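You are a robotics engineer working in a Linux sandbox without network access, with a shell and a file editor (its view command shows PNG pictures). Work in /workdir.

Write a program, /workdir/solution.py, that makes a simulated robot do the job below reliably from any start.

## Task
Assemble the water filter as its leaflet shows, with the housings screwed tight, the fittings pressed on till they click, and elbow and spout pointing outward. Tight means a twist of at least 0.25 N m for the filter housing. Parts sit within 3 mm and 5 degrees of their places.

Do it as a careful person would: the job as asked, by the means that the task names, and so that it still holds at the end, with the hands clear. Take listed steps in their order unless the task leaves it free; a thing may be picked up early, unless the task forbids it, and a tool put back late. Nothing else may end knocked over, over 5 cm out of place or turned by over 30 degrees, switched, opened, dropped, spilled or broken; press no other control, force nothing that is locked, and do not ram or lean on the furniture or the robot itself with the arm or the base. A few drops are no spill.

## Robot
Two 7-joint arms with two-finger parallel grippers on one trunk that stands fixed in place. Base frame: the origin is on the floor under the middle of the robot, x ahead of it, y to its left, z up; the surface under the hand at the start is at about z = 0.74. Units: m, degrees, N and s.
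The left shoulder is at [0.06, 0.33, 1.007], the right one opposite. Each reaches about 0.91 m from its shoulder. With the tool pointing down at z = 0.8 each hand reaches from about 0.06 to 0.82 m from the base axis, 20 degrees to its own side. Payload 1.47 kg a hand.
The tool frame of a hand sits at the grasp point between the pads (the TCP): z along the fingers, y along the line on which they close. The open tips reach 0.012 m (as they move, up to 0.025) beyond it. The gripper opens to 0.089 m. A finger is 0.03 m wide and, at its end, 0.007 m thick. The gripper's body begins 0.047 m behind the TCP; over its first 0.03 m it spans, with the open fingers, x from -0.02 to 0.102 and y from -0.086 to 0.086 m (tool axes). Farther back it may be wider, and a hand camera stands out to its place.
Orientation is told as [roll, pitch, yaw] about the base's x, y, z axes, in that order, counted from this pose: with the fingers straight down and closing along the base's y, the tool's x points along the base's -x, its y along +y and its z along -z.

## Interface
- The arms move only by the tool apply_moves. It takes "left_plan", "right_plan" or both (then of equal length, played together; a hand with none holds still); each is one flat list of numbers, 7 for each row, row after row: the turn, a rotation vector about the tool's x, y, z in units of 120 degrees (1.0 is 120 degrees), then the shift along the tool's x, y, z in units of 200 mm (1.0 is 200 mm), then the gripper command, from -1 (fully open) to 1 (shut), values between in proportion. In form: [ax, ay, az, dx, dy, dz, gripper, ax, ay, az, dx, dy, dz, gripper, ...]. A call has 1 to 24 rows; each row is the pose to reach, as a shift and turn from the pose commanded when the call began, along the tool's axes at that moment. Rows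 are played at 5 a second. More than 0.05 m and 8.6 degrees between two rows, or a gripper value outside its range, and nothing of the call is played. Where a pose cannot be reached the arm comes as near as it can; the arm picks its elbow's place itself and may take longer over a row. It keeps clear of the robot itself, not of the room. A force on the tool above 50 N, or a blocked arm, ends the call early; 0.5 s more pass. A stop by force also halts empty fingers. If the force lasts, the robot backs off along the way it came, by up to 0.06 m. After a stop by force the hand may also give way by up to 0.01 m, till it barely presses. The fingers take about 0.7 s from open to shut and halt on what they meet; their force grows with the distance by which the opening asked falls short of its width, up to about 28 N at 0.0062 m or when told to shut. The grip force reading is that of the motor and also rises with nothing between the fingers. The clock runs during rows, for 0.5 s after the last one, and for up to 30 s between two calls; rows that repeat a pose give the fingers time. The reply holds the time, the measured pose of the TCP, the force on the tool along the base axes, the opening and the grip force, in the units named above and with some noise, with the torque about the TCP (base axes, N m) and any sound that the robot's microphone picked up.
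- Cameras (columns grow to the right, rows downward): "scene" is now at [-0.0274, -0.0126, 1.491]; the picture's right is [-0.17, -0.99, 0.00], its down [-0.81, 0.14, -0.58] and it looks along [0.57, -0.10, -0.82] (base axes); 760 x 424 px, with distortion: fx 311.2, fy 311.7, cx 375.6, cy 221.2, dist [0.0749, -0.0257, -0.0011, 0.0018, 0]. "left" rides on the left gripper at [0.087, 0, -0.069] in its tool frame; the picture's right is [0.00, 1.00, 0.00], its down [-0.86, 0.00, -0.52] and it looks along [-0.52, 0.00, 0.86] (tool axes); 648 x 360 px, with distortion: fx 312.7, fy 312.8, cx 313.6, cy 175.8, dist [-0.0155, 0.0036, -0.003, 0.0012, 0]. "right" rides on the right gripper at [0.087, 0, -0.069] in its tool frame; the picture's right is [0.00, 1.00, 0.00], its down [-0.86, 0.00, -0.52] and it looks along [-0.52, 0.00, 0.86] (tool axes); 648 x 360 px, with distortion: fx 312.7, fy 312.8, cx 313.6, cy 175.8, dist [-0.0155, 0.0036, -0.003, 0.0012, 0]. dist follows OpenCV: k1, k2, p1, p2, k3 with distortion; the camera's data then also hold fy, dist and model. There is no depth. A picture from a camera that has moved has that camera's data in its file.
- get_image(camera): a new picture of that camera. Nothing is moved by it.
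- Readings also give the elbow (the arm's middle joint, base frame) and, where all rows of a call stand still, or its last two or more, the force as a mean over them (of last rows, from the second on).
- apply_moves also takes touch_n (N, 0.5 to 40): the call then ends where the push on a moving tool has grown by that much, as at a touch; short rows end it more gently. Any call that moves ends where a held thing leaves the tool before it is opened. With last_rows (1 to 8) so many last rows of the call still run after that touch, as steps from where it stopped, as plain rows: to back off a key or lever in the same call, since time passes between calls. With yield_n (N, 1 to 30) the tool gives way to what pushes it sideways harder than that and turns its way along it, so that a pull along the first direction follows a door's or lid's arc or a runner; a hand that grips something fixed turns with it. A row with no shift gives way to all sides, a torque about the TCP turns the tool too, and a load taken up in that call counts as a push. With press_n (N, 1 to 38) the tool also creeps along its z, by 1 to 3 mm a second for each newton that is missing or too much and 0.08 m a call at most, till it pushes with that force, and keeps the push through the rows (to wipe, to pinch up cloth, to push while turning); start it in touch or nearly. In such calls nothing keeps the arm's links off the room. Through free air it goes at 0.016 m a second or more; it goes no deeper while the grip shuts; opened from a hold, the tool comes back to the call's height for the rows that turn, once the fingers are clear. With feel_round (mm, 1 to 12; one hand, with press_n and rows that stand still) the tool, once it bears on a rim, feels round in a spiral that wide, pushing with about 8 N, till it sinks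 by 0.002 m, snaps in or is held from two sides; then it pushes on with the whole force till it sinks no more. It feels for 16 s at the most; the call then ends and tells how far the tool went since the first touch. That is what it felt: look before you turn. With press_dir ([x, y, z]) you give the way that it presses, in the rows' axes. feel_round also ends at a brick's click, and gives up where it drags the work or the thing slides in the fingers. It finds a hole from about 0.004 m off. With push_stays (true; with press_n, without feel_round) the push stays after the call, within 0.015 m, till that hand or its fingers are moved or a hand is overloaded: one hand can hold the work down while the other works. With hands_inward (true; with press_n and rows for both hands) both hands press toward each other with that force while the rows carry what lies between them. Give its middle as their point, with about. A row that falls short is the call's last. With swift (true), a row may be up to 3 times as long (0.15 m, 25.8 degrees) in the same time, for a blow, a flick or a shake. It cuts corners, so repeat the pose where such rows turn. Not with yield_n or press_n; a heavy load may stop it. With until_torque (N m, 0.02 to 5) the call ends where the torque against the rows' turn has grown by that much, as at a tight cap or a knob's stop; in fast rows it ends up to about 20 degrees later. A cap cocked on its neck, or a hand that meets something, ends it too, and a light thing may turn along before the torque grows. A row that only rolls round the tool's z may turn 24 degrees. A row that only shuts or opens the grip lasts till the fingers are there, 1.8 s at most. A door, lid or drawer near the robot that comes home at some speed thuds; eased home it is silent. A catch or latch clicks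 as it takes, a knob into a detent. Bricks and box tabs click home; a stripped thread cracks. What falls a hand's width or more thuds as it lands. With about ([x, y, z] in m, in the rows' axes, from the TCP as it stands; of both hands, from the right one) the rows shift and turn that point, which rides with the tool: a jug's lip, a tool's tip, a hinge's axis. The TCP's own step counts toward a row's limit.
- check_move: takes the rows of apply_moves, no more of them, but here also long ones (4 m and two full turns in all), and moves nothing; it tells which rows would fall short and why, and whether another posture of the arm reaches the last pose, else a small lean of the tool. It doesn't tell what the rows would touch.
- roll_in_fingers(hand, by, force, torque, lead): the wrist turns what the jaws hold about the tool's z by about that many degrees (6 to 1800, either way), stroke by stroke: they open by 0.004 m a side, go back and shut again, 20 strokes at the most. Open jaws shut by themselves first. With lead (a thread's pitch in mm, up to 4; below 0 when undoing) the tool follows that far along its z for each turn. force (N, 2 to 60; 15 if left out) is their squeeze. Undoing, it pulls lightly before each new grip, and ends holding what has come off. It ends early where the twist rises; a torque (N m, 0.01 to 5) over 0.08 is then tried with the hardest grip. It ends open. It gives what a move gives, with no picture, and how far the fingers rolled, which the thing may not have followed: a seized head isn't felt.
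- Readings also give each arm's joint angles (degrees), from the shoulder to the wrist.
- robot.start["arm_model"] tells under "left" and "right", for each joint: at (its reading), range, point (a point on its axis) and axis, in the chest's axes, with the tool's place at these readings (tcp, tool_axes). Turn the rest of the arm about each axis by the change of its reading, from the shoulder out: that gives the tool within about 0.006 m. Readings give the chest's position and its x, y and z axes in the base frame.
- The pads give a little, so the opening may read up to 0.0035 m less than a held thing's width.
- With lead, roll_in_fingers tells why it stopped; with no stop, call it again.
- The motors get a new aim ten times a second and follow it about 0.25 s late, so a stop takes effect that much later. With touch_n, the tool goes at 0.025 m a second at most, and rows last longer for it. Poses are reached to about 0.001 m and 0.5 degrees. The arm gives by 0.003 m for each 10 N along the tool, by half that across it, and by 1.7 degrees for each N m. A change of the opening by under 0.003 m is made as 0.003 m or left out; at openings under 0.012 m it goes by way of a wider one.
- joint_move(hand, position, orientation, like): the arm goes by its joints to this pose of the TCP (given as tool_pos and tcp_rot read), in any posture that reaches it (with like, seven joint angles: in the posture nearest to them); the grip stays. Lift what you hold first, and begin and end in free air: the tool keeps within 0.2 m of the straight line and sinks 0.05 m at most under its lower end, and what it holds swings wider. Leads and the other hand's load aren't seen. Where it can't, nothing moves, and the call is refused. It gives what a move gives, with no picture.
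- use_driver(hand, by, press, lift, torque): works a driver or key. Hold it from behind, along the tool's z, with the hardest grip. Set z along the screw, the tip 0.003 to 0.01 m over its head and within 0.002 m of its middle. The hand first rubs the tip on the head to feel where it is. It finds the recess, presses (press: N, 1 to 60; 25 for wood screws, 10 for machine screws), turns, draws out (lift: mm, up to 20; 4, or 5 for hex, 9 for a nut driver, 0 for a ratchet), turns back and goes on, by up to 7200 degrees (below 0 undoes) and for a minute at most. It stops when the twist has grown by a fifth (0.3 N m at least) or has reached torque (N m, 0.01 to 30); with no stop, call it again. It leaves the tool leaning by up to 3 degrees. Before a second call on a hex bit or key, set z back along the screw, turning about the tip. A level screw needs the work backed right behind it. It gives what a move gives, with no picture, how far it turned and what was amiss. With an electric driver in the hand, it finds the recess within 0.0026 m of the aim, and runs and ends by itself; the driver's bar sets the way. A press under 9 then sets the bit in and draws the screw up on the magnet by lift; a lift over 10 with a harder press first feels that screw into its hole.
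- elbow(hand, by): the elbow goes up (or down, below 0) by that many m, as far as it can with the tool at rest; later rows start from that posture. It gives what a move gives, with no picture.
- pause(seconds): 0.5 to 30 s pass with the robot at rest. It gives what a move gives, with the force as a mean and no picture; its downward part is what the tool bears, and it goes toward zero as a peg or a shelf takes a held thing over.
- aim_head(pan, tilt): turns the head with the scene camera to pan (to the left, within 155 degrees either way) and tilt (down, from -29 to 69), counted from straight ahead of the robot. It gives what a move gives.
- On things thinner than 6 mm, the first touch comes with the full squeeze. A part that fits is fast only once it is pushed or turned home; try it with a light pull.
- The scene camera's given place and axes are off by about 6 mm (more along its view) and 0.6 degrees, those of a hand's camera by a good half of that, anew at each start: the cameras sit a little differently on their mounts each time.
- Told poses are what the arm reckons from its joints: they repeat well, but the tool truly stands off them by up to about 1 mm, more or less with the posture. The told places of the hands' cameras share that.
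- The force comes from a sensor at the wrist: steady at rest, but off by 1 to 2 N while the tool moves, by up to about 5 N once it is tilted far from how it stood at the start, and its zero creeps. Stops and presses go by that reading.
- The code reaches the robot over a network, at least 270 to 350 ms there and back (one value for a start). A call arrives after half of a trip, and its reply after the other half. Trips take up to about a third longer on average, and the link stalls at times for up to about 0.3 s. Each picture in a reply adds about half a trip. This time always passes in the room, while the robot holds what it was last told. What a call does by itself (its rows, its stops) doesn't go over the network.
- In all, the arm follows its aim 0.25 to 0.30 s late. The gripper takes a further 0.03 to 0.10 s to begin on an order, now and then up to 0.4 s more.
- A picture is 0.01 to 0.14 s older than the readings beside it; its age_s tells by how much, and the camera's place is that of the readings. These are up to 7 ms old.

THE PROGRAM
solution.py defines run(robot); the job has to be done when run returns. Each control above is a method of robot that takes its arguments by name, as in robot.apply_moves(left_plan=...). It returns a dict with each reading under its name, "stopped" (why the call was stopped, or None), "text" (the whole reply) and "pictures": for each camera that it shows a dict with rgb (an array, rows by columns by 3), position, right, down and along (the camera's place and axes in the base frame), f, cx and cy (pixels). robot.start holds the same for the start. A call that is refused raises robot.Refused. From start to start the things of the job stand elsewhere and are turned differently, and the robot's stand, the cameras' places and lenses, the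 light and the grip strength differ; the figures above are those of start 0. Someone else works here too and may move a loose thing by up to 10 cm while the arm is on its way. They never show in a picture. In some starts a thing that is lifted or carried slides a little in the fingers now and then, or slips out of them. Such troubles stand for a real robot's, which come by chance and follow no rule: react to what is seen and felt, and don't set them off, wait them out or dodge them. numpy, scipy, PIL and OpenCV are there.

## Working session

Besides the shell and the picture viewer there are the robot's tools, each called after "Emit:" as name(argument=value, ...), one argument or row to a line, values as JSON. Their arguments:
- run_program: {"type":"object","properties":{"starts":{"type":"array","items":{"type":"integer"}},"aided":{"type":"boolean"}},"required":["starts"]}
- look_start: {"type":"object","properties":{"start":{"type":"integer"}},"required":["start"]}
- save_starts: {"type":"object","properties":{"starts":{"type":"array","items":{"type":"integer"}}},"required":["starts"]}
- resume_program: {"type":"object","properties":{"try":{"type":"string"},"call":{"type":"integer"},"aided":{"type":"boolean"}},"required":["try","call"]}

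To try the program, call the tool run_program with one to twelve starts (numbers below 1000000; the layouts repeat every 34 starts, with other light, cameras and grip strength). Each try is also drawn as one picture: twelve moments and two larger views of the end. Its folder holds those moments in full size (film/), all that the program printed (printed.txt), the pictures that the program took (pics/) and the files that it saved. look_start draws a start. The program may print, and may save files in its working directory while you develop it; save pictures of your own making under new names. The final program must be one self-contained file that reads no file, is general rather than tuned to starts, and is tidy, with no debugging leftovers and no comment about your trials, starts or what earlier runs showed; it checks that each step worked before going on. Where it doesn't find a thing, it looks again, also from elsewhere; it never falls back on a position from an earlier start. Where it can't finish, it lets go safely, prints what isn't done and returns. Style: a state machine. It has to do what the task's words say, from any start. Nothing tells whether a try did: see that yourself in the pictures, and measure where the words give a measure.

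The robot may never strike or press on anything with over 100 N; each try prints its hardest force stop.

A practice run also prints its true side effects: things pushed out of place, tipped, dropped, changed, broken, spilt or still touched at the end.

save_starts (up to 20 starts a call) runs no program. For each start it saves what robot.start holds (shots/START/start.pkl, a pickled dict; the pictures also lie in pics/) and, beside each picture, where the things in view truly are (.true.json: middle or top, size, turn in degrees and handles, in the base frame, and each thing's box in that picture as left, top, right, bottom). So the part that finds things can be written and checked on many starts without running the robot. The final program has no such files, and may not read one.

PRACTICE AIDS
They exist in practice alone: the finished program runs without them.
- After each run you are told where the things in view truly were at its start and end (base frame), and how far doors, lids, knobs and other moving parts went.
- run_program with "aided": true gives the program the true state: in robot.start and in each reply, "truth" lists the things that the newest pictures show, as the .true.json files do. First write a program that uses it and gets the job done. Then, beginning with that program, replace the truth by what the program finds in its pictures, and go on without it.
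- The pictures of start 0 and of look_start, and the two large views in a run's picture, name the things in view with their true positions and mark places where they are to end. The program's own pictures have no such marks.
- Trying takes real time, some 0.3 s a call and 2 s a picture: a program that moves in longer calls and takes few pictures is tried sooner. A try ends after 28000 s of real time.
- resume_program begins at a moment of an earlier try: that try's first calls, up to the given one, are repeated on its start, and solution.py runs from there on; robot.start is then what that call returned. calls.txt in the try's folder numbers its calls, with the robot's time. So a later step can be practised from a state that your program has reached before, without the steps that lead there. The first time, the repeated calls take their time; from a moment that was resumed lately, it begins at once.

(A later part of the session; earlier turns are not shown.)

View /workdir/view/a.png

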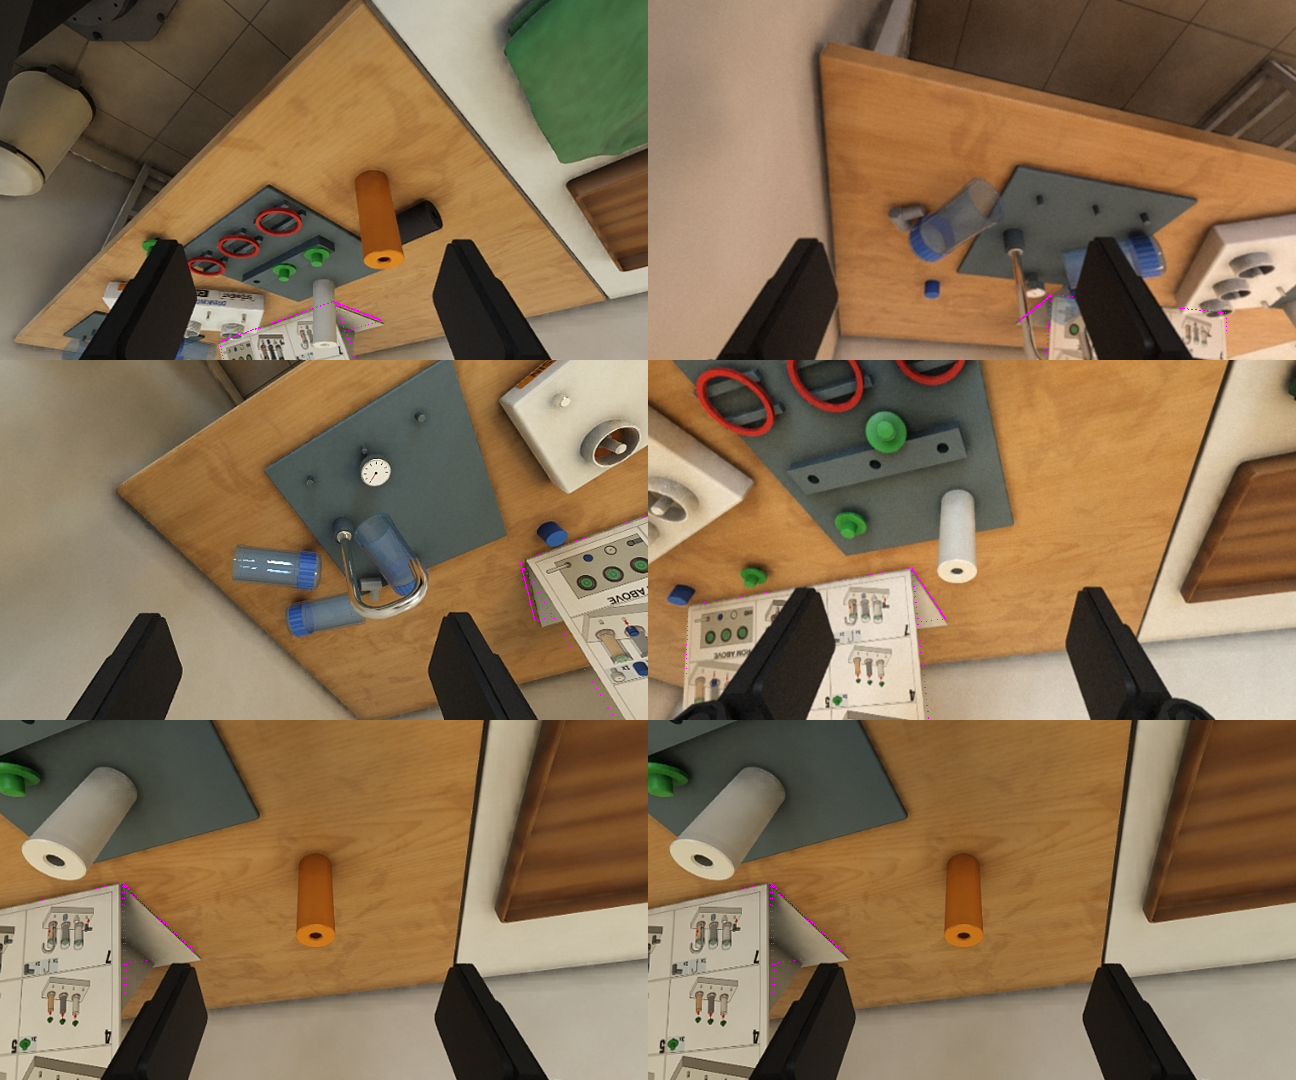

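```bash
cd /workdir && ls -la src dev && wc -l src/* && cat /tmp/t1out.txt | tail -80
```

```text
dev:
total 47412
drwxr-xr-x 5 agent agent     4096 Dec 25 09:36 .
drwxr-xr-x 9 agent agent     4096 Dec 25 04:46 ..
-rw-r--r-- 1 agent agent     3579 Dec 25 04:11 ba.py
-rw-r--r-- 1 agent agent      494 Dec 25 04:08 ba2.py
-rwxr-xr-x 1 agent agent      267 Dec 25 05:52 build.sh
-rw-r--r-- 1 agent agent     1603 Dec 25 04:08 cam.py
-rw-r--r-- 1 agent agent  1545457 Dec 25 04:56 colours.pkl
-rw-r--r-- 1 agent agent     2703 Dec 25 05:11 colours.py
-rw-r--r-- 1 agent agent      558 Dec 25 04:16 dump.py
-rw-r--r-- 1 agent agent      689 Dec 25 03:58 e1.py
-rw-r--r-- 1 agent agent     1586 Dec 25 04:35 e10.py
-rw-r--r-- 1 agent agent     1155 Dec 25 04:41 e11.py
-rw-r--r-- 1 agent agent     1068 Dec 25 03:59 e2.py
-rw-r--r-- 1 agent agent      823 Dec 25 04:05 e3.py
-rw-r--r-- 1 agent agent     2343 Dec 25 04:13 e4.py
-rw-r--r-- 1 agent agent     1037 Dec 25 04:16 e5.py
-rw-r--r-- 1 agent agent     1050 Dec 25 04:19 e6.py
-rw-r--r-- 1 agent agent     1784 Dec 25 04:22 e7.py
-rw-r--r-- 1 agent agent     1116 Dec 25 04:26 e8.py
-rw-r--r-- 1 agent agent      891 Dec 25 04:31 e9.py
-rw-r--r-- 1 agent agent      487 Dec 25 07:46 ed.py
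-rw-r--r-- 1 agent agent     5828 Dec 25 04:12 eng0.py
-rw-r--r-- 1 agent agent     1380 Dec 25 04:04 kin.py
-rw-r--r-- 1 agent agent     2020 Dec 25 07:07 lg.py
-rw-r--r-- 1 agent agent     1972 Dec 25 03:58 lib0.py
-rw-r--r-- 1 agent agent      401 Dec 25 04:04 lib1.py
-rw-r--r-- 1 agent agent     2626 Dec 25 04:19 lib2.py
-rw-r--r-- 1 agent agent     3742 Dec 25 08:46 load.py
-rw-r--r-- 1 agent agent      844 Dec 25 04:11 m1.py
-rw-r--r-- 1 agent agent     1852 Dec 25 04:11 m2.py
-rw-r--r-- 1 agent agent     1124 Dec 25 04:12 m3.py
-rw-r--r-- 1 agent agent      628 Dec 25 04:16 m4.py
-rw-r--r-- 1 agent agent       74 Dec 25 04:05 mk.sh
-rw-r--r-- 1 agent agent      810 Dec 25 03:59 mont.py
-rw-r--r-- 1 agent agent     1034 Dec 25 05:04 ortho.py
-rw-r--r-- 1 agent agent     2728 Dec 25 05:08 ref.py
-rw-r--r-- 1 agent agent     2684 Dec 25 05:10 shapefit.py
-rw-r--r-- 1 agent agent      572 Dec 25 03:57 sheet.py
drwxr-xr-x 2 agent agent     4096 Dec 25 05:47 src_v1
drwxr-xr-x 2 agent agent     4096 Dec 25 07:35 src_v2
drwxr-xr-x 2 agent agent     4096 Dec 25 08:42 src_v3
-rw-r--r-- 1 agent agent     1162 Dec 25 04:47 survey_prog.py
-rw-r--r-- 1 agent agent     1394 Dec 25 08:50 t1.py
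-rwxr-xr-x 1 agent agent      623 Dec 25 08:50 t1.sh
-rw-r--r-- 1 agent agent      293 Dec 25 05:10 t2.py
-rw-r--r-- 1 agent agent     4232 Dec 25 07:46 t3.py
-rw-r--r-- 1 agent agent     1080 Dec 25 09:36 t4.py
-rwxr-xr-x 1 agent agent      219 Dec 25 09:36 t4.sh
-rw-r--r-- 1 agent agent      482 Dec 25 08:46 tosurvey.py
-rw-r--r-- 1 agent agent      828 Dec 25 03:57 truth.py
-rw-r--r-- 1 agent agent 24440786 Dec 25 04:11 vs.pkl
-rw-r--r-- 1 agent agent 22336486 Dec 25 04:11 vs0.pkl
-rw-r--r-- 1 agent agent    11392 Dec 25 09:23 wrap.py

src:
total 156
drwxr-xr-x 2 agent agent  4096 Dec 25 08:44 .
drwxr-xr-x 9 agent agent  4096 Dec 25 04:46 ..
-rw-r--r-- 1 agent agent   626 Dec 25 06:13 00_head.py
-rw-r--r-- 1 agent agent  3428 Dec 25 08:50 10_geometry.py
-rw-r--r-- 1 agent agent  9388 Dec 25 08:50 20_shapes.py
-rw-r--r-- 1 agent agent  8232 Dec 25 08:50 30_kinematics.py
-rw-r--r-- 1 agent agent 10112 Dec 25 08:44 40_camera.py
-rw-r--r-- 1 agent agent 20891 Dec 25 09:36 50_sight.py
-rw-r--r-- 1 agent agent 10195 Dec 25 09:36 55_scene.py
-rw-r--r-- 1 agent agent  6073 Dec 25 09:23 60_grasps.py
-rw-r--r-- 1 agent agent 14824 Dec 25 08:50 65_planner.py
-rw-r--r-- 1 agent agent  9030 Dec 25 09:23 68_tasks.py
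-rw-r--r-- 1 agent agent  5148 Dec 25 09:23 70_arm.py
-rw-r--r-- 1 agent agent 24368 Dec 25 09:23 80_job.py
    18 src/00_head.py
   115 src/10_geometry.py
   188 src/20_shapes.py
   154 src/30_kinematics.py
   182 src/40_camera.py
   375 src/50_sight.py
   191 src/55_scene.py
   112 src/60_grasps.py
   245 src/65_planner.py
   171 src/68_tasks.py
   110 src/70_arm.py
   517 src/80_job.py
  2378 total
```

```bash
cd /workdir && cat src/00_head* src/10_geometry* src/20_shapes*
```

```text
"""Assembles the water filter shown on the leaflet.

The program is a state machine (see `Job`).  It builds a model of the table from the hand
cameras, plans every pick and placement against that model, and checks each step by touch,
sound or sight before it goes on.  Lengths are in millimetres and angles in degrees; they are
converted only where the robot is called.
"""
import copy
import functools
import heapq
import itertools
from collections import Counter, defaultdict, namedtuple
from dataclasses import dataclass

import cv2
import numpy as np
from scipy import ndimage
from scipy.spatial.transform import Rotation


# --------------------------------------------------------------------------------------------
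# Geometry: poses are 4 x 4 matrices, and most helpers also take stacks of them
# --------------------------------------------------------------------------------------------

X, Y, Z = np.eye(3)


def frame(rotation=np.eye(3), origin=(0, 0, 0)):
    rotation, origin = np.asarray(rotation, float), np.asarray(origin, float)
    pose = np.zeros(np.broadcast_shapes(rotation.shape[:-2], origin.shape[:-1]) + (4, 4))
    pose[..., :3, :3], pose[..., :3, 3], pose[..., 3, 3] = rotation, origin, 1
    return pose


def shift(x=0, y=0, z=0):
    return frame(origin=np.stack(np.broadcast_arrays(x, y, z), -1))


def spin(vector):
    """The pose that turns about the origin by a rotation vector."""
    vector = np.asarray(vector, float)
    matrix = Rotation.from_rotvec(vector.reshape(-1, 3), degrees=True).as_matrix()
    return frame(matrix.reshape(vector.shape[:-1] + (3, 3)))


def turn(axis, angle):
    return spin(np.multiply.outer(angle, axis))


def inverse(pose):
    return np.linalg.inv(pose)


def moved(pose, points):
    return np.asarray(points, float) @ np.swapaxes(pose[..., :3, :3], -1, -2) + pose[..., None, :3, 3]


def point_of(pose, point):
    return pose[..., :3, :3] @ np.asarray(point, float) + pose[..., :3, 3]


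def raised(pose, height):
    return shift(z=height) @ pose


def norm(vectors):
    return np.linalg.norm(vectors, axis=-1)


def unit(vectors):
    return vectors / np.maximum(norm(vectors), 1e-9)[..., None]


def angle_between(a, b):
    return np.degrees(np.arccos(np.clip(np.sum(unit(a) * unit(b), -1), -1, 1)))


def rotation_vector(pose):
    vector = Rotation.from_matrix(pose[..., :3, :3].reshape(-1, 3, 3)).as_rotvec(degrees=True)
    return vector.reshape(pose.shape[:-2] + (3,))


def swing(a, b):
    """The smallest rotation that takes direction a to direction b."""
    axis = np.cross(a, b)
    if norm(axis) < 1e-9:
        axis = np.cross(a, X if abs(a[0]) < 0.9 else Y)
    return turn(unit(axis), angle_between(a, b))


def turned_about(pose, rotation, pivot):
    return frame(origin=pivot) @ rotation @ frame(origin=-np.asarray(pivot)) @ pose


def blend(start, end, shares):
    """Poses on the straight way from one pose to another."""
    step = inverse(start) @ end
    return start @ frame(spin(np.outer(shares, rotation_vector(step)))[:, :3, :3],
                         np.outer(shares, step[:3, 3]))


def azimuth_of(vector):
    return np.degrees(np.arctan2(vector[..., 1], vector[..., 0]))


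def heading(pose):
    return azimuth_of(pose[..., 0])


def tilt(pose):
    return angle_between(pose[..., :3, 2], Z)


def wrapped(angle):
    return (angle + 180) % 360 - 180


def grid(*axes):
    return np.stack(np.meshgrid(*axes, indexing="ij"), -1).reshape(-1, len(axes)).astype(float)


def robust_step(slope, target, weight, values):
    """The robust least-squares step of some values, which are counted in spreads about zero."""
    step = np.zeros(len(values))
    for scale in (2.0, 1.0, 0.6, 0.6):
        robust = weight / (1 + ((slope @ step - target) / scale) ** 2)
        step = np.linalg.solve(slope.T @ (slope * robust[:, None]) + np.eye(len(values)), slope.T @ (robust * target) - values)
    return step


def circle(count):
    angles = np.arange(count) * 2 * np.pi / count
    return np.stack([np.cos(angles), np.sin(angles), 0 * angles], 1)


# --------------------------------------------------------------------------------------------
# Shapes of the things on the table, each built of rods and slabs
# --------------------------------------------------------------------------------------------

TABLE, TABLE_SIZE = 740.0, (790, 1240)
Solid = namedtuple("Solid", "pose half is_round bore colour")


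def rod(radius, bottom, top, colour, pose=np.eye(4), bore=0.0):
    return Solid(pose @ shift(z=(bottom + top) / 2), np.array([radius, radius, (top - bottom) / 2]), True, bore, colour)


def slab(length, width, bottom, top, colour, pose=np.eye(4)):
    return Solid(pose @ shift(z=(bottom + top) / 2), np.array([length, width, top - bottom]) / 2, False, 0.0, colour)


def gap_to(solid, pose, points):
    """Signed distances of points from a solid that belongs to a body at this pose."""
    place = pose @ solid.pose
    local = np.abs((points - place[:3, 3]) @ place[:3, :3])
    if solid.is_round:
        radial = np.hypot(local[..., 0], local[..., 1])
        sides = [np.maximum(radial - solid.half[0], solid.bore - radial) if solid.bore else radial - solid.half[0],
                 local[..., 2] - solid.half[2]]
    else:
        sides = [local[..., i] - solid.half[i] for i in range(3)]
    return np.sqrt(sum(np.maximum(side, 0) ** 2 for side in sides)) + np.minimum(np.maximum.reduce(sides), 0)


def ray_entry(solid, pose, origin, directions):
    """How far along each direction a ray from the origin enters the solid; infinite on a miss."""
    place = pose @ solid.pose
    start, way = (origin - place[:3, 3]) @ place[:3, :3], directions @ place[:3, :3] + 1e-12
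    ends = (np.array([-solid.half, solid.half]) - start)[:, None] / way
    enter, leave = ends.min(0), ends.max(0)
    if not solid.is_round:
        enter, leave = enter.max(1), leave.min(1)
        return np.where((enter < leave) & (leave > 0), enter, np.inf)
    square = np.sum(way[:, :2] ** 2, 1)
    nearest = -(way[:, :2] @ start[:2]) / square
    miss = start[:2] @ start[:2] / square - nearest ** 2
    outer, inner = (np.sqrt(np.maximum(r ** 2 / square - miss, 0)) for r in (solid.half[0], solid.bore))
    enter, leave = np.maximum(enter[:, 2], nearest - outer), np.minimum(leave[:, 2], nearest + outer)
    enter = np.where(np.abs(enter - nearest) < inner, nearest + inner, enter)
    return np.where((enter < leave) & (leave > 0), enter, np.inf)


def skin(solid, spacing):
    """Points on the surface of a solid, in the frame of its body."""
    def steps(half):
        return np.linspace(-half, half, int(np.ceil(2 * half / spacing)) + 1)

    if solid.is_round:
        radius, height = solid.half[0], solid.half[2]
        rings = [(radius, z) for z in steps(height)]
        rings += [(r, z) for r in np.arange(radius - spacing, solid.bore, -spacing) for z in (-height, height)]
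        points = np.vstack([circle(max(6, int(2 * np.pi * r / spacing))) * r + z * Z for r, z in rings])
    else:
        points = grid(*map(steps, solid.half))
        points = points[np.isclose(np.abs(points), solid.half).any(1)]
    return moved(solid.pose, points)


def hull(solid):
    """Points that span a solid, in the frame of its body."""
    if solid.is_round:
        return moved(solid.pose, np.vstack([circle(24) + Z, circle(24) - Z]) * solid.half)
    return moved(solid.pose, grid(*[np.linspace(-half, half, 2 + int(half / 25)) for half in solid.half]))


def outline(solid, eye, spacing):
    """Points and directions of the edges that a solid may show to an eye, in its body's frame."""
    def steps(half):
        count = max(1, min(40, int(2 * half / spacing)))
        return ((np.arange(count) + 0.5) / count * 2 - 1) * half

    eye, pieces = point_of(inverse(solid.pose), eye), []
    if solid.is_round:
        radius, height = solid.half[0], solid.half[2]
        if height > 1:
            aside = np.degrees(np.arccos(min(1, radius / max(norm(eye[:2]), 1e-6))))
            for angle in azimuth_of(eye) + np.array([-aside, aside]):
                pieces.append((moved(turn(Z, angle), grid([radius], [0], steps(height))), Z))
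        for r, z in itertools.product({radius, solid.bore} - {0}, (-height, height)):
            ring = circle(int(np.clip(2 * np.pi * r / spacing, 6, 60)))
            pieces.append((ring * r + z * Z, np.cross(Z, ring)))
    else:
        for axis in range(3):
            spans = [steps(half) if i == axis else (-half, half) for i, half in enumerate(solid.half)]
            pieces.append((grid(*spans), np.eye(3)[axis]))
    points = np.vstack([points for points, _ in pieces])
    ways = np.vstack([np.broadcast_to(way, points.shape) for points, way in pieces])
    return moved(solid.pose, points), ways @ solid.pose[:3, :3].T


BASE_TOP = 36.0
COLLARS = [(-87, 32), (0, 32), (87, 32)]
STUDS = {"elbow": (-105, -50), "gauge": (-40, -50), "knob": (35, -50), "spout": (105, -50)}
STUD_HEIGHT = 14.0
SPOUT_HOLDER = shift(-10, -74, 8)
SPOUT_BEND = [rod(6, -6, 6, "chrome", shift(35, 0, 135) @ turn(Y, angle) @ shift(-35)) for angle in range(9, 180, 18)]

SHAPES = {
    "ring": [rod(28.4, 0, 5.4, "red", bore=23.7)],
    "sediment": [rod(18.8, 0, 100, "white")],
    "carbon": [rod(18.8, 0, 100, "black")],
    "resin": [rod(18.8, 0, 100, "orange")],
    "plug": [rod(17.7, 12, 16.2, "green"), rod(4.7, 0, 12, "green"), rod(7.6, 16.2, 30, "green")],
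    "housing": [rod(26, 0, 95, "glass"), rod(28, 95, 116, "blue"), rod(26, 116, 124, "glass")],
    "gauge": [rod(17, 34, 34.3, "white"), rod(17, 21, 34, "chrome"), rod(8, 0, 21, "chrome")],
    "knob": [rod(13.7, 0, 24, "blue"), rod(4.5, -0.15, 0.05, "black")],
    "elbow": [rod(10, 0, 32, "grey"), rod(7.5, 6, 34, "grey", shift(z=23) @ turn(Y, 90))],
    "spout": [rod(6, 30, 135, "chrome"), rod(10, 0, 30, "chrome"), *SPOUT_BEND, rod(6, 123, 135, "chrome", shift(70))],
    "base": [slab(279, 149, 0, BASE_TOP, "white"),
             *[rod(22.4, BASE_TOP, BASE_TOP + 19.3, "white", shift(*at), bore=20) for at in COLLARS],
             *[rod(17, BASE_TOP, BASE_TOP + 0.1, colour, shift(*at)) for colour, at in zip(("black", "orange"), COLLARS[1:])],
             *[rod(5, BASE_TOP, BASE_TOP + 26, "white", shift(*at)) for at in COLLARS],
             *[rod(radius, BASE_TOP, BASE_TOP + STUD_HEIGHT, "chrome", shift(*at))
               for radius, at in zip((4.5, 3.5, 4, 5), STUDS.values())]],
    "ring board": [slab(269, 239, 0, 8, "teal"), slab(32, 180, 8, 22, "teal", shift(-4.5)),
                   *[slab(7, 60, 8, 16, "teal", shift(x, y)) for x in (-104, -76) for y in (-87, 0, 87)]],
    "spout board": [slab(269, 239, 0, 8, "teal"), rod(13, 0, 26, "teal", SPOUT_HOLDER, bore=10),
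                    *[rod(4, 8, 20, "teal", shift(-95, y)) for y in (-70, 0, 70)]],
    "leaflet": [slab(3, 430, 0, 318, "paper", turn(Y, 31.5))],
}
FURNISHINGS = ("leaflet", "base", "ring board", "spout board")
FLAT, FREE = np.array([1.0, 1, 0, 0, 0, 1]), np.ones(6)


def whole_skin(solids):
    return np.vstack([skin(solid, 6 if max(solid.half) < 100 else 25) for solid in solids])


SKINS = {kind: whole_skin(solids) for kind, solids in SHAPES.items()}


class Body:
    """A thing in the robot's model of the table.  `freedom` tells along and about which axes
    its pose may be uncertain."""

    def __init__(self, kind, pose, solids=None, freedom=FREE):
        self.kind, self.pose = kind, pose
        self.freedom = FLAT if kind in FURNISHINGS else freedom
        self.solids = solids or SHAPES[kind]
        self.skin = whole_skin(self.solids) if solids else SKINS[kind]
        self.middle, self.half = (self.skin.max(0) + self.skin.min(0)) / 2, np.ptp(self.skin, axis=0) / 2
        self.reach = norm(self.skin - self.middle).max()

    def at(self, pose, freedom=None):
        """A copy of the body at another pose."""
        other = copy.copy(self)
        other.pose, other.freedom = pose, self.freedom if freedom is None else freedom
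        return other

    @property
    def centre(self):
        return point_of(self.pose, self.middle)

    @property
    def bottom(self):
        return moved(self.pose, self.skin)[:, 2].min()

    def faces(self, end):
        """Which points of the skin look along the body's axis, or against it."""
        return self.gap(moved(self.pose, self.skin + end * Z)) > 0.3

    def gap(self, points):
        return np.min([gap_to(solid, self.pose, points) for solid in self.solids], 0)

    def ball_gaps(self, balls, far):
        """The gap to each of an array of balls; those that are surely far off count as `far`."""
        boxed = np.abs((balls[..., :3] - self.centre) @ self.pose[:3, :3]) - self.half
        near = (boxed < (balls[..., 3:] + far)).all(-1)
        gaps = np.full(near.shape, float(far))
        gaps[near] = np.minimum(self.gap(balls[near][:, :3]) - balls[near][:, 3], far)
        return gaps

    def hides(self, eye, points):
        """Which of the points the body hides from an eye."""
        rays, hidden = unit(points - eye), np.zeros(len(points), bool)
        near = norm(np.cross(rays, self.centre - eye)) < self.reach + 3
        if near.any():
            entry = np.min([ray_entry(solid._replace(half=solid.half - 0.1, bore=solid.bore and solid.bore + 0.1),
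                                      self.pose, eye, rays[near]) for solid in self.solids], 0)
            hidden[near] = entry < norm(points[near] - eye) - 0.3
        return hidden
```

```bash
cd /workdir && cat src/30_kinematics* src/40_camera*; ps aux | grep python | head
```

```text
# --------------------------------------------------------------------------------------------
# The robot's own shape and joints
# --------------------------------------------------------------------------------------------

FULL_OPENING = 89.0
TOOL_DOWN = frame(np.diag([-1.0, 1.0, -1.0]))
CAMERA_IN_TOOL = shift(86.7, 0, -69.6) @ turn(Y, -31.13) @ turn(Z, 90)


def tip_depth(opening):
    """How far the finger tips stand beyond the TCP: the fingers swing on links."""
    return np.sqrt(55 ** 2 - (opening / 2 - 9) ** 2) - 29.2


def balls(points, radius):
    points = np.atleast_2d(np.asarray(points, float))
    return np.c_[points, np.full(len(points), float(radius))]


def finger_balls(opening):
    """The pads of both fingers as rows of (x, y, z, radius) in the tool frame."""
    inner, tip = opening / 2, tip_depth(opening)
    across = np.linspace(-14, 14, 5)
    finger = np.vstack([balls(grid(across, [inner + 1, inner + 6], tip - np.array([1, 8, 15])), 1),
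                        balls(grid(across[::2] * 0.75, [inner + 5], tip - np.array([23, 31, 39])), 5)])
    return np.vstack([finger, finger * (1, -1, 1, 1)])


def palm_balls(opening):
    """The rest of the hand, with a margin: finger links, body, camera and wrist."""
    inner, tip = opening / 2, tip_depth(opening)
    links = np.vstack([balls(grid([-6, 6], [inner + 9], [tip - 48]), 9),
                       balls([(0, inner + 16, tip - 58), (0, inner + 25, tip - 68),
                              (0, inner + 32, tip - 80), (0, inner / 2 + 38, -88)], 10)])
    return np.vstack([links, links * (1, -1, 1, 1),
                      balls(grid([-12, 0, 12], np.linspace(-42, 42, 7), [-57]), 10),
                      balls(grid([0], [-27, 0, 27], [-80]), 25),
                      balls(grid([0], [-18, 18], [-108]), 32),
                      balls(grid([0], [-8, 8], [-140]), 38),
                      balls(grid([0], [0], [-170, -200, -230]), 40),
                      balls(grid([-46], [-8, 8], [-94, -108]), 14),
                      balls(grid([93], [-10, 10], [-82]), 20),
                      balls([(70, 0, -100), (48, 0, -114)], 16)]) + (0, 0, 0, 3)


@functools.cache
def hand_balls(opening):
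    return np.vstack([finger_balls(opening), palm_balls(opening)])


def finger_body(tool, opening):
    """The fingers as they stand in their own camera's way, drawn a little too large."""
    tip = tip_depth(opening)
    return Body("fingers", tool, [slab(33, thick, tip - back, tip - front, "black", shift(y=side * (opening + thick) / 2))
                                  for thick, back, front in ((9, 17, -1.5), (12, 38, 15), (21, 75, 37)) for side in (-1, 1)])


def placed_balls(poses, local):
    """Balls given in a frame, for each of a stack of poses of that frame."""
    centres = moved(poses, local[..., :3])
    return np.concatenate([centres, np.broadcast_to(local[..., 3:], centres.shape[:-1] + (1,))], -1)


class Chain:
    """Forward and inverse kinematics of one arm, with the elbow kept over the shoulder."""

    SOLVED = [0, 1, 3, 4, 5, 6]

    def __init__(self, start, side):
        model = start["arm_model"][side]
        chest = frame(np.transpose(start["chest axes"]), 1000 * np.array(start["chest position"]))
        self.zero = np.array(model["at"], float)
        self.limits = np.array(model["range"], float)
        self.points = moved(chest, 1000 * np.array(model["point"]))
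        self.axes = unit(np.array(model["axis"]) @ chest[:3, :3].T)
        self.tool = chest @ frame(Rotation.from_matrix(np.transpose(model["tool_axes"])).as_matrix(),
                                  1000 * np.array(model["tcp"]))
        self.shoulder = self.points[0]

    def forward(self, joints):
        """Tool poses, joint points and joint axes for a stack of joint angles."""
        change = np.radians(np.atleast_2d(joints) - self.zero)
        rotation, origin = np.tile(np.eye(3), (len(change), 1, 1)), np.zeros((len(change), 3))
        points, axes = [], []
        for point, axis, angle in zip(self.points, self.axes, change.T[:, :, None, None]):
            cross = np.cross(np.eye(3), axis)
            points.append(rotation @ point + origin)
            axes.append(rotation @ axis)
            rotation = rotation @ (np.eye(3) + np.sin(angle) * cross + (1 - np.cos(angle)) * (cross @ cross))
            origin = points[-1] - rotation @ point
        return frame(rotation, origin) @ self.tool, np.stack(points, 1), np.stack(axes, 1)

    def descend(self, goals, joints, rounds=14):
        """Damped least squares from the given joint angles; also returns the miss in mm."""
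        joints = np.array(np.broadcast_to(joints, (len(goals), 7)), float)
        for _ in range(rounds + 1):
            tools, points, axes = self.forward(joints)
            miss = np.c_[goals[:, :3, 3] - tools[:, :3, 3],
                         200 * np.radians(rotation_vector(goals @ inverse(tools)))]
            slope = np.concatenate([np.cross(axes, tools[:, None, :3, 3] - points), 200 * axes], 2)
            slope = slope[:, self.SOLVED]
            step = np.linalg.solve(slope @ slope.swapaxes(1, 2) + 60 * np.eye(6), slope @ miss[..., None])[..., 0]
            step[:, :5] *= np.minimum(1, 0.5 / np.abs(step[:, :5]).max(1, initial=1e-9))[:, None]
            joints[:, self.SOLVED] += np.degrees(step)
            joints[:, 3] = np.clip(joints[:, 3], 28, 180)
        return joints, norm(miss)

    def strain(self, joints, miss=0.0):
        """How awkward a posture is; infinite where it should not be used."""
        bend, roll, wrist, twist = joints[..., 3], *np.abs(np.moveaxis(joints[..., 4:], -1, 0))
        excess = [(62 - bend) / 10, (bend - 150) / 10, (roll - 90) / 20, (35 - wrist) / 10,
                  (twist - 145) / 12, (joints[..., 5] - 125) / 15]
        usable = ((joints > self.limits[:, 0] + 6) & (joints < self.limits[:, 1] - 6)).all(-1)
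        usable &= (miss < 1) & (bend > 40) & (wrist > 12) & (roll < 140) & (np.abs(joints[..., 0]) < 110)
        return np.where(usable, np.sum(np.maximum(excess, 0) ** 2, 0), np.inf)

    def solve(self, goals):
        """The easiest posture for each of a stack of tool poses, and its strain."""
        best, strain = np.zeros((len(goals), 7)), np.full(len(goals), np.inf)
        wrist = goals[:, :3, 3] - 247 * goals[:, :3, 2] - self.shoulder
        for bend in (70, -40):
            todo = np.flatnonzero((strain > 1) & (norm(wrist) < 730) & ((bend > 0) | (goals[:, 2, 2] > -0.93)))
            if len(todo) == 0:
                continue
            seed = np.tile([0.0, 10, 0, 110, 0, bend, 0], (len(todo), 1))
            seed[:, 0] = azimuth_of(wrist[todo]) * np.sign(self.axes[0, 2])
            tools, _, axes = self.forward(seed)
            seed[:, 6] = heading(inverse(tools) @ goals[todo]) * np.sum(axes[:, 6] * tools[:, :3, 2], 1)
            joints, miss = self.descend(goals[todo], seed)
            joints = wrapped(joints)
            found = self.strain(joints, miss)
            better = found < strain[todo]
            best[todo[better]], strain[todo[better]] = joints[better], found[better]
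        return best, strain

    def bulk(self, joints):
        """Upper arm, forearm, wrist and hand as large balls, for a stack of postures."""
        tools, points, axes = self.forward(joints)
        shoulder, elbow, wrist = points[:, 0], points[:, 3], points[:, 5]
        bend = wrist + axes[:, 4] * np.sum((elbow - wrist) * axes[:, 4], 1)[:, None] * 0.7
        flange = point_of(tools, (0, 0, -247))
        runs = [(shoulder, elbow, 4, 68), (elbow, bend, 3, 62), (bend, wrist, 5, 50), (wrist, flange, 2, 52),
                (flange, point_of(tools, (30, 0, -20)), 3, 95)]
        return np.stack([np.c_[a + (b - a) * share, np.full(len(a), radius)]
                         for a, b, count, radius in runs for share in np.linspace(0, 1, count + 1)[1:]], 1)


def looking_at(target, distance, azimuth, lean):
    """The tool pose whose camera looks at a point, leaning from the vertical toward an azimuth."""
    tool = turn(Z, azimuth) @ turn(Y, 31.13 - np.asarray(lean)) @ TOOL_DOWN
    camera = tool @ CAMERA_IN_TOOL
    return frame(origin=np.asarray(target) - point_of(camera, (0, 0, distance))) @ tool


# --------------------------------------------------------------------------------------------
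# Pictures
# --------------------------------------------------------------------------------------------

# Each colour as log(R/G), log(B/G) and log(G), counted from the table's wood: mean, then spread.
COLOURS = {
    "wood": ((0.0, 0.0, -0.03), (0.04, 0.05, 0.2)),
    "teal": ((-0.395, 0.49, -0.42), (0.035, 0.04, 0.26)),
    "white": ((-0.275, 0.44, 0.33), (0.03, 0.045, 0.24)),
    "black": ((-0.21, 0.47, -1.36), (0.07, 0.08, 0.27)),
    "grey": ((-0.255, 0.44, -0.14), (0.05, 0.06, 0.27)),
    "orange": ((0.29, -0.52, -0.43), (0.09, 0.12, 0.32)),
    "red": ((0.79, 0.36, -1.0), (0.16, 0.08, 0.3)),
    "green": ((-1.02, -0.32, -0.08), (0.15, 0.11, 0.24)),
    "blue": ((-0.59, 0.95, -0.45), (0.17, 0.13, 0.34)),
    "glass on teal": ((-0.47, 0.65, -0.36), (0.06, 0.06, 0.22)),
    "glass on wood": ((-0.33, 0.49, -0.23), (0.09, 0.11, 0.17)),
}


# Edges of a finger that stand out against the table, counted from the middle of its tip's inner edge.
FINGER_EDGES = np.array([[(15.3, 7.2, -17.8), (15.3, 7.2, -5.3)], [(15.3, 6.2, -3.8), (15.3, 3.2, -3.8)],
                         [(11.0, 0.2, -2.8), (-12.0, 0.2, -2.8)], [(-15.0, 0.2, -8.8), (-15.0, 0.2, -25.8)]])


class Camera:
    """A hand camera, with its true pose in the tool frame and the colour in which it sees the table."""

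    def __init__(self, picture):
        self.matrix = np.array([[picture["f"], 0, picture["cx"]],
                                [0, picture.get("fy", picture["f"]), picture["cy"]], [0, 0, 1]])
        self.height, self.width = picture["rgb"].shape[:2]
        self.maps = cv2.initUndistortRectifyMap(self.matrix, np.array(picture.get("dist", np.zeros(5)), float),
                                                None, self.matrix, (self.width, self.height), cv2.CV_32FC1)
        self.mount, self.wood = CAMERA_IN_TOOL, None


class View:
    """One picture, free of distortion, with the place from which it was taken."""

    def __init__(self, camera, picture, opening):
        self.camera, self.opening = camera, opening
        self.rgb = cv2.remap(picture["rgb"], *camera.maps, cv2.INTER_CUBIC, borderMode=cv2.BORDER_REPLICATE)
        axes = np.transpose([picture["right"], picture["down"], picture["along"]])
        self.tool = frame(Rotation.from_matrix(axes).as_matrix(), 1000 * np.array(picture["position"])) @ inverse(CAMERA_IN_TOOL)
        self.fingers, self.nudge = finger_body(self.tool, opening), np.eye(4)
        self.smooth = cv2.GaussianBlur(np.sqrt(self.rgb.astype(np.float32) + 8), (0, 0), 0.6)
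        self.likeness, self.likeliest = {}, None

    def tints(self):
        red, green, blue = np.moveaxis(2 * np.log(self.smooth), -1, 0)
        return np.dstack([red - green, blue - green, green])

    def weigh_colours(self):
        """Works out the log-likelihood of each colour at each pixel.  The exposure differs from
        picture to picture, so it is taken from the wood or the boards in view."""
        tints, gains = self.tints() - self.camera.wood, []
        for name in ("wood", "teal"):
            offsets = tints[::3, ::3].reshape(-1, 3) - COLOURS[name][0]
            gains.append(offsets[(norm(offsets[:, :2]) < 0.08) & (np.abs(offsets[:, 2]) < 0.6)])
        gains = np.vstack([gains[0], gains[1][::4], np.zeros((100, 3))])
        tints -= np.median(gains, 0).astype(np.float32)
        for name, (mean, spread) in COLOURS.items():
            distance = np.sum(((tints - np.float32(mean)) / np.float32(spread)) ** 2, -1)
            self.likeness[name] = (-5.5 * np.log1p(distance / 8) - np.sum(np.log(spread))).astype(np.float16)
        self.likeliest = np.max([np.float32(likeness) for likeness in self.likeness.values()], 0)

    @property
    def pose(self):
        return self.tool @ self.nudge @ self.camera.mount

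    @property
    def eye(self):
        return self.pose[:3, 3]

    def project(self, points):
        pose = self.pose
        seen = (points - pose[:3, 3]) @ (pose[:3, :3] @ self.camera.matrix.T)
        return np.where(seen[..., 2:] > 10, seen[..., :2] / np.maximum(seen[..., 2:], 10), -1e4)

    def shows(self, pixels, border=2):
        return ((pixels > border) & (pixels < np.array([self.camera.width, self.camera.height]) - 1 - border)).all(-1)

    def look_up(self, picture, pixels):
        """A map's values at the nearest pixels; those outside the picture get its border's."""
        column = np.clip(pixels[..., 0] + 0.5, 0, self.camera.width - 1).astype(int)
        return picture[np.clip(pixels[..., 1] + 0.5, 0, self.camera.height - 1).astype(int), column]

    def paint(self, picture, points, value, grow=0):
        """Fills the convex outline of some points."""
        depth = (points - self.eye) @ self.pose[:3, 2]
        if (depth > 20).sum() > 2:
            hull = cv2.convexHull(np.clip(self.project(points[depth > 20]), -9000, 9000).astype(np.float32))
            cv2.fillConvexPoly(picture, np.int32(hull * 16), value, shift=4)
            if grow:
                cv2.polylines(picture, [np.int32(hull * 16)], True, value, 2 * grow, shift=4)

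    def bearings(self, pixels):
        return np.c_[pixels, np.ones(len(pixels))] @ inverse(self.camera.matrix).T


def crossing(eye_a, ray_a, eye_b, ray_b):
    """Where pairs of rays meet, and the angle in radians by which they miss each other."""
    ray_a, ray_b, between = unit(ray_a), unit(ray_b), eye_b - eye_a
    normal = np.cross(ray_a, ray_b)
    size = norm(normal) + 1e-9
    far_a, far_b = (np.sum(np.cross(between, ray) * normal, -1) / size ** 2 for ray in (ray_b, ray_a))
    points = (eye_a + ray_a * far_a[:, None] + eye_b + ray_b * far_b[:, None]) / 2
    return points, np.sum(between * normal, -1) / size / np.hypot(far_a, far_b)


def feature_pairs(views):
    """Features found in two views: the views' numbers and the two bearings."""
    sift, matcher, features, pairs = cv2.SIFT_create(1500, contrastThreshold=0.015), cv2.BFMatcher(), [], []
    for view in views:
        spots, looks = sift.detectAndCompute(cv2.cvtColor(view.rgb, cv2.COLOR_RGB2GRAY), None)
        features.append((view.bearings(np.reshape([spot.pt for spot in spots], (-1, 2)) - 0.25), looks))
    for (i, (ways_a, looks_a)), (j, (ways_b, looks_b)) in itertools.combinations(enumerate(features), 2):
        if min(len(ways_a), len(ways_b)) > 2 and norm(views[i].eye - views[j].eye) > 40:
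            pairs += [(i, j, *ways_a[best.queryIdx], *ways_b[best.trainIdx])
                      for best, second in matcher.knnMatch(looks_a, looks_b, 2) if best.distance < 0.75 * second.distance]
    return np.reshape(pairs, (-1, 8))


def place_mount(camera, views):
    """Finds where a camera really sits on the hand, from where its views show the open fingers."""
    view, brightness = views[0], np.median([view.smooth.sum(2) for view in views], 0)
    edges = np.linspace(*FINGER_EDGES.swapaxes(0, 1), 10, axis=1) + (0, view.opening / 2, tip_depth(view.opening))
    edges, offset = np.concatenate([edges, edges[:, ::-1] * (1, -1, 1)]), np.zeros(3)
    pixels = view.project(moved(view.tool, edges))
    inward = unit(pixels[:, -1] - pixels[:, 0])[:, None, ::-1] * (0.8, -0.8)
    for step, count in ((1.0, 14), (0.25, 5), (0.06, 4)):
        blurred = cv2.GaussianBlur(brightness, (0, 0), 0.3 + step)
        trials = offset + step * grid(*[np.arange(-count, count + 1)] * 3)
        pixels = view.project(moved(view.tool, edges - trials[:, None, None]))
        outside, inside = (ndimage.map_coordinates(blurred, (pixels + side * inward).T[::-1], order=1, mode="nearest")
                           for side in (-1, 1))
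        offset = trials[np.argmax(np.sum(outside - inside, (0, 1)))]
    camera.mount = frame(origin=offset) @ camera.mount


def reconcile(views, cameras=()):
    """Nudges the views, and turns the mounts of some cameras about the finger tips, until the
    rays to each feature meet and the features of the table top lie at its height."""
    tools, mounts = np.array([view.tool for view in views]), np.array([view.camera.mount for view in views])
    owned = np.array([[view.camera is camera for camera in cameras] for view in views], float)

    def corrections(values):
        own, turns = values[:6 * len(views)].reshape(-1, 6), 0.3 * values[6 * len(views):].reshape(-1, 3)
        return frame(origin=1.5 * own[:, :3]) @ spin(0.15 * own[:, 3:]), turns

    def meet(values):
        nudges, turns = corrections(values)
        poses = tools @ nudges @ spin(owned @ turns) @ mounts
        a, b = poses[pairs[:, 0].astype(int)], poses[pairs[:, 1].astype(int)]
        points, miss = crossing(a[:, :3, 3], np.einsum("nij,nj->ni", a[:, :3, :3], pairs[:, 2:5]),
                                b[:, :3, 3], np.einsum("nij,nj->ni", b[:, :3, :3], pairs[:, 5:8]))
        return np.array([miss * views[0].camera.matrix[0, 0], 0.3 * (points[:, 2] - TABLE)])

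    values, pairs = np.zeros(6 * len(views) + 3 * len(cameras)), feature_pairs(views)
    miss, height = meet(values)
    pairs = pairs[(np.abs(miss) < 10) & (height > -8) & (height < 100)]
    for number in range(4):
        misfit = meet(values)
        slope = np.transpose([(meet(values + step) - misfit).ravel() for step in 0.01 * np.eye(len(values))]) / 0.01
        on_table = (np.abs(misfit) < 1).all(0) & (number > 1)
        values += robust_step(slope, -misfit.ravel(), np.r_[np.ones(len(pairs)), on_table], values)
    nudges, turns = corrections(values)
    for view, nudge in zip(views, nudges):
        view.nudge = nudge
    for camera, turned in zip(cameras, turns):
        camera.mount = spin(turned) @ camera.mount


def find_wood(camera, views):
    """Takes the warmest large patch of colour under the camera for the table's wood."""
    floor = grid(np.arange(420, 800, 6), np.arange(-500, 500, 6), [TABLE])
    tints = np.vstack([view.look_up(view.tints(), view.project(floor))[view.shows(view.project(floor))] for view in views])
    warmth = tints[:, 0] - tints[:, 1]
    camera.wood = np.median(tints[np.abs(warmth - np.percentile(warmth, 85)) < 0.15], 0)
agent     6988  0.0  0.0   4320  2644 ?        S    09:40   0:00 grep python
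```

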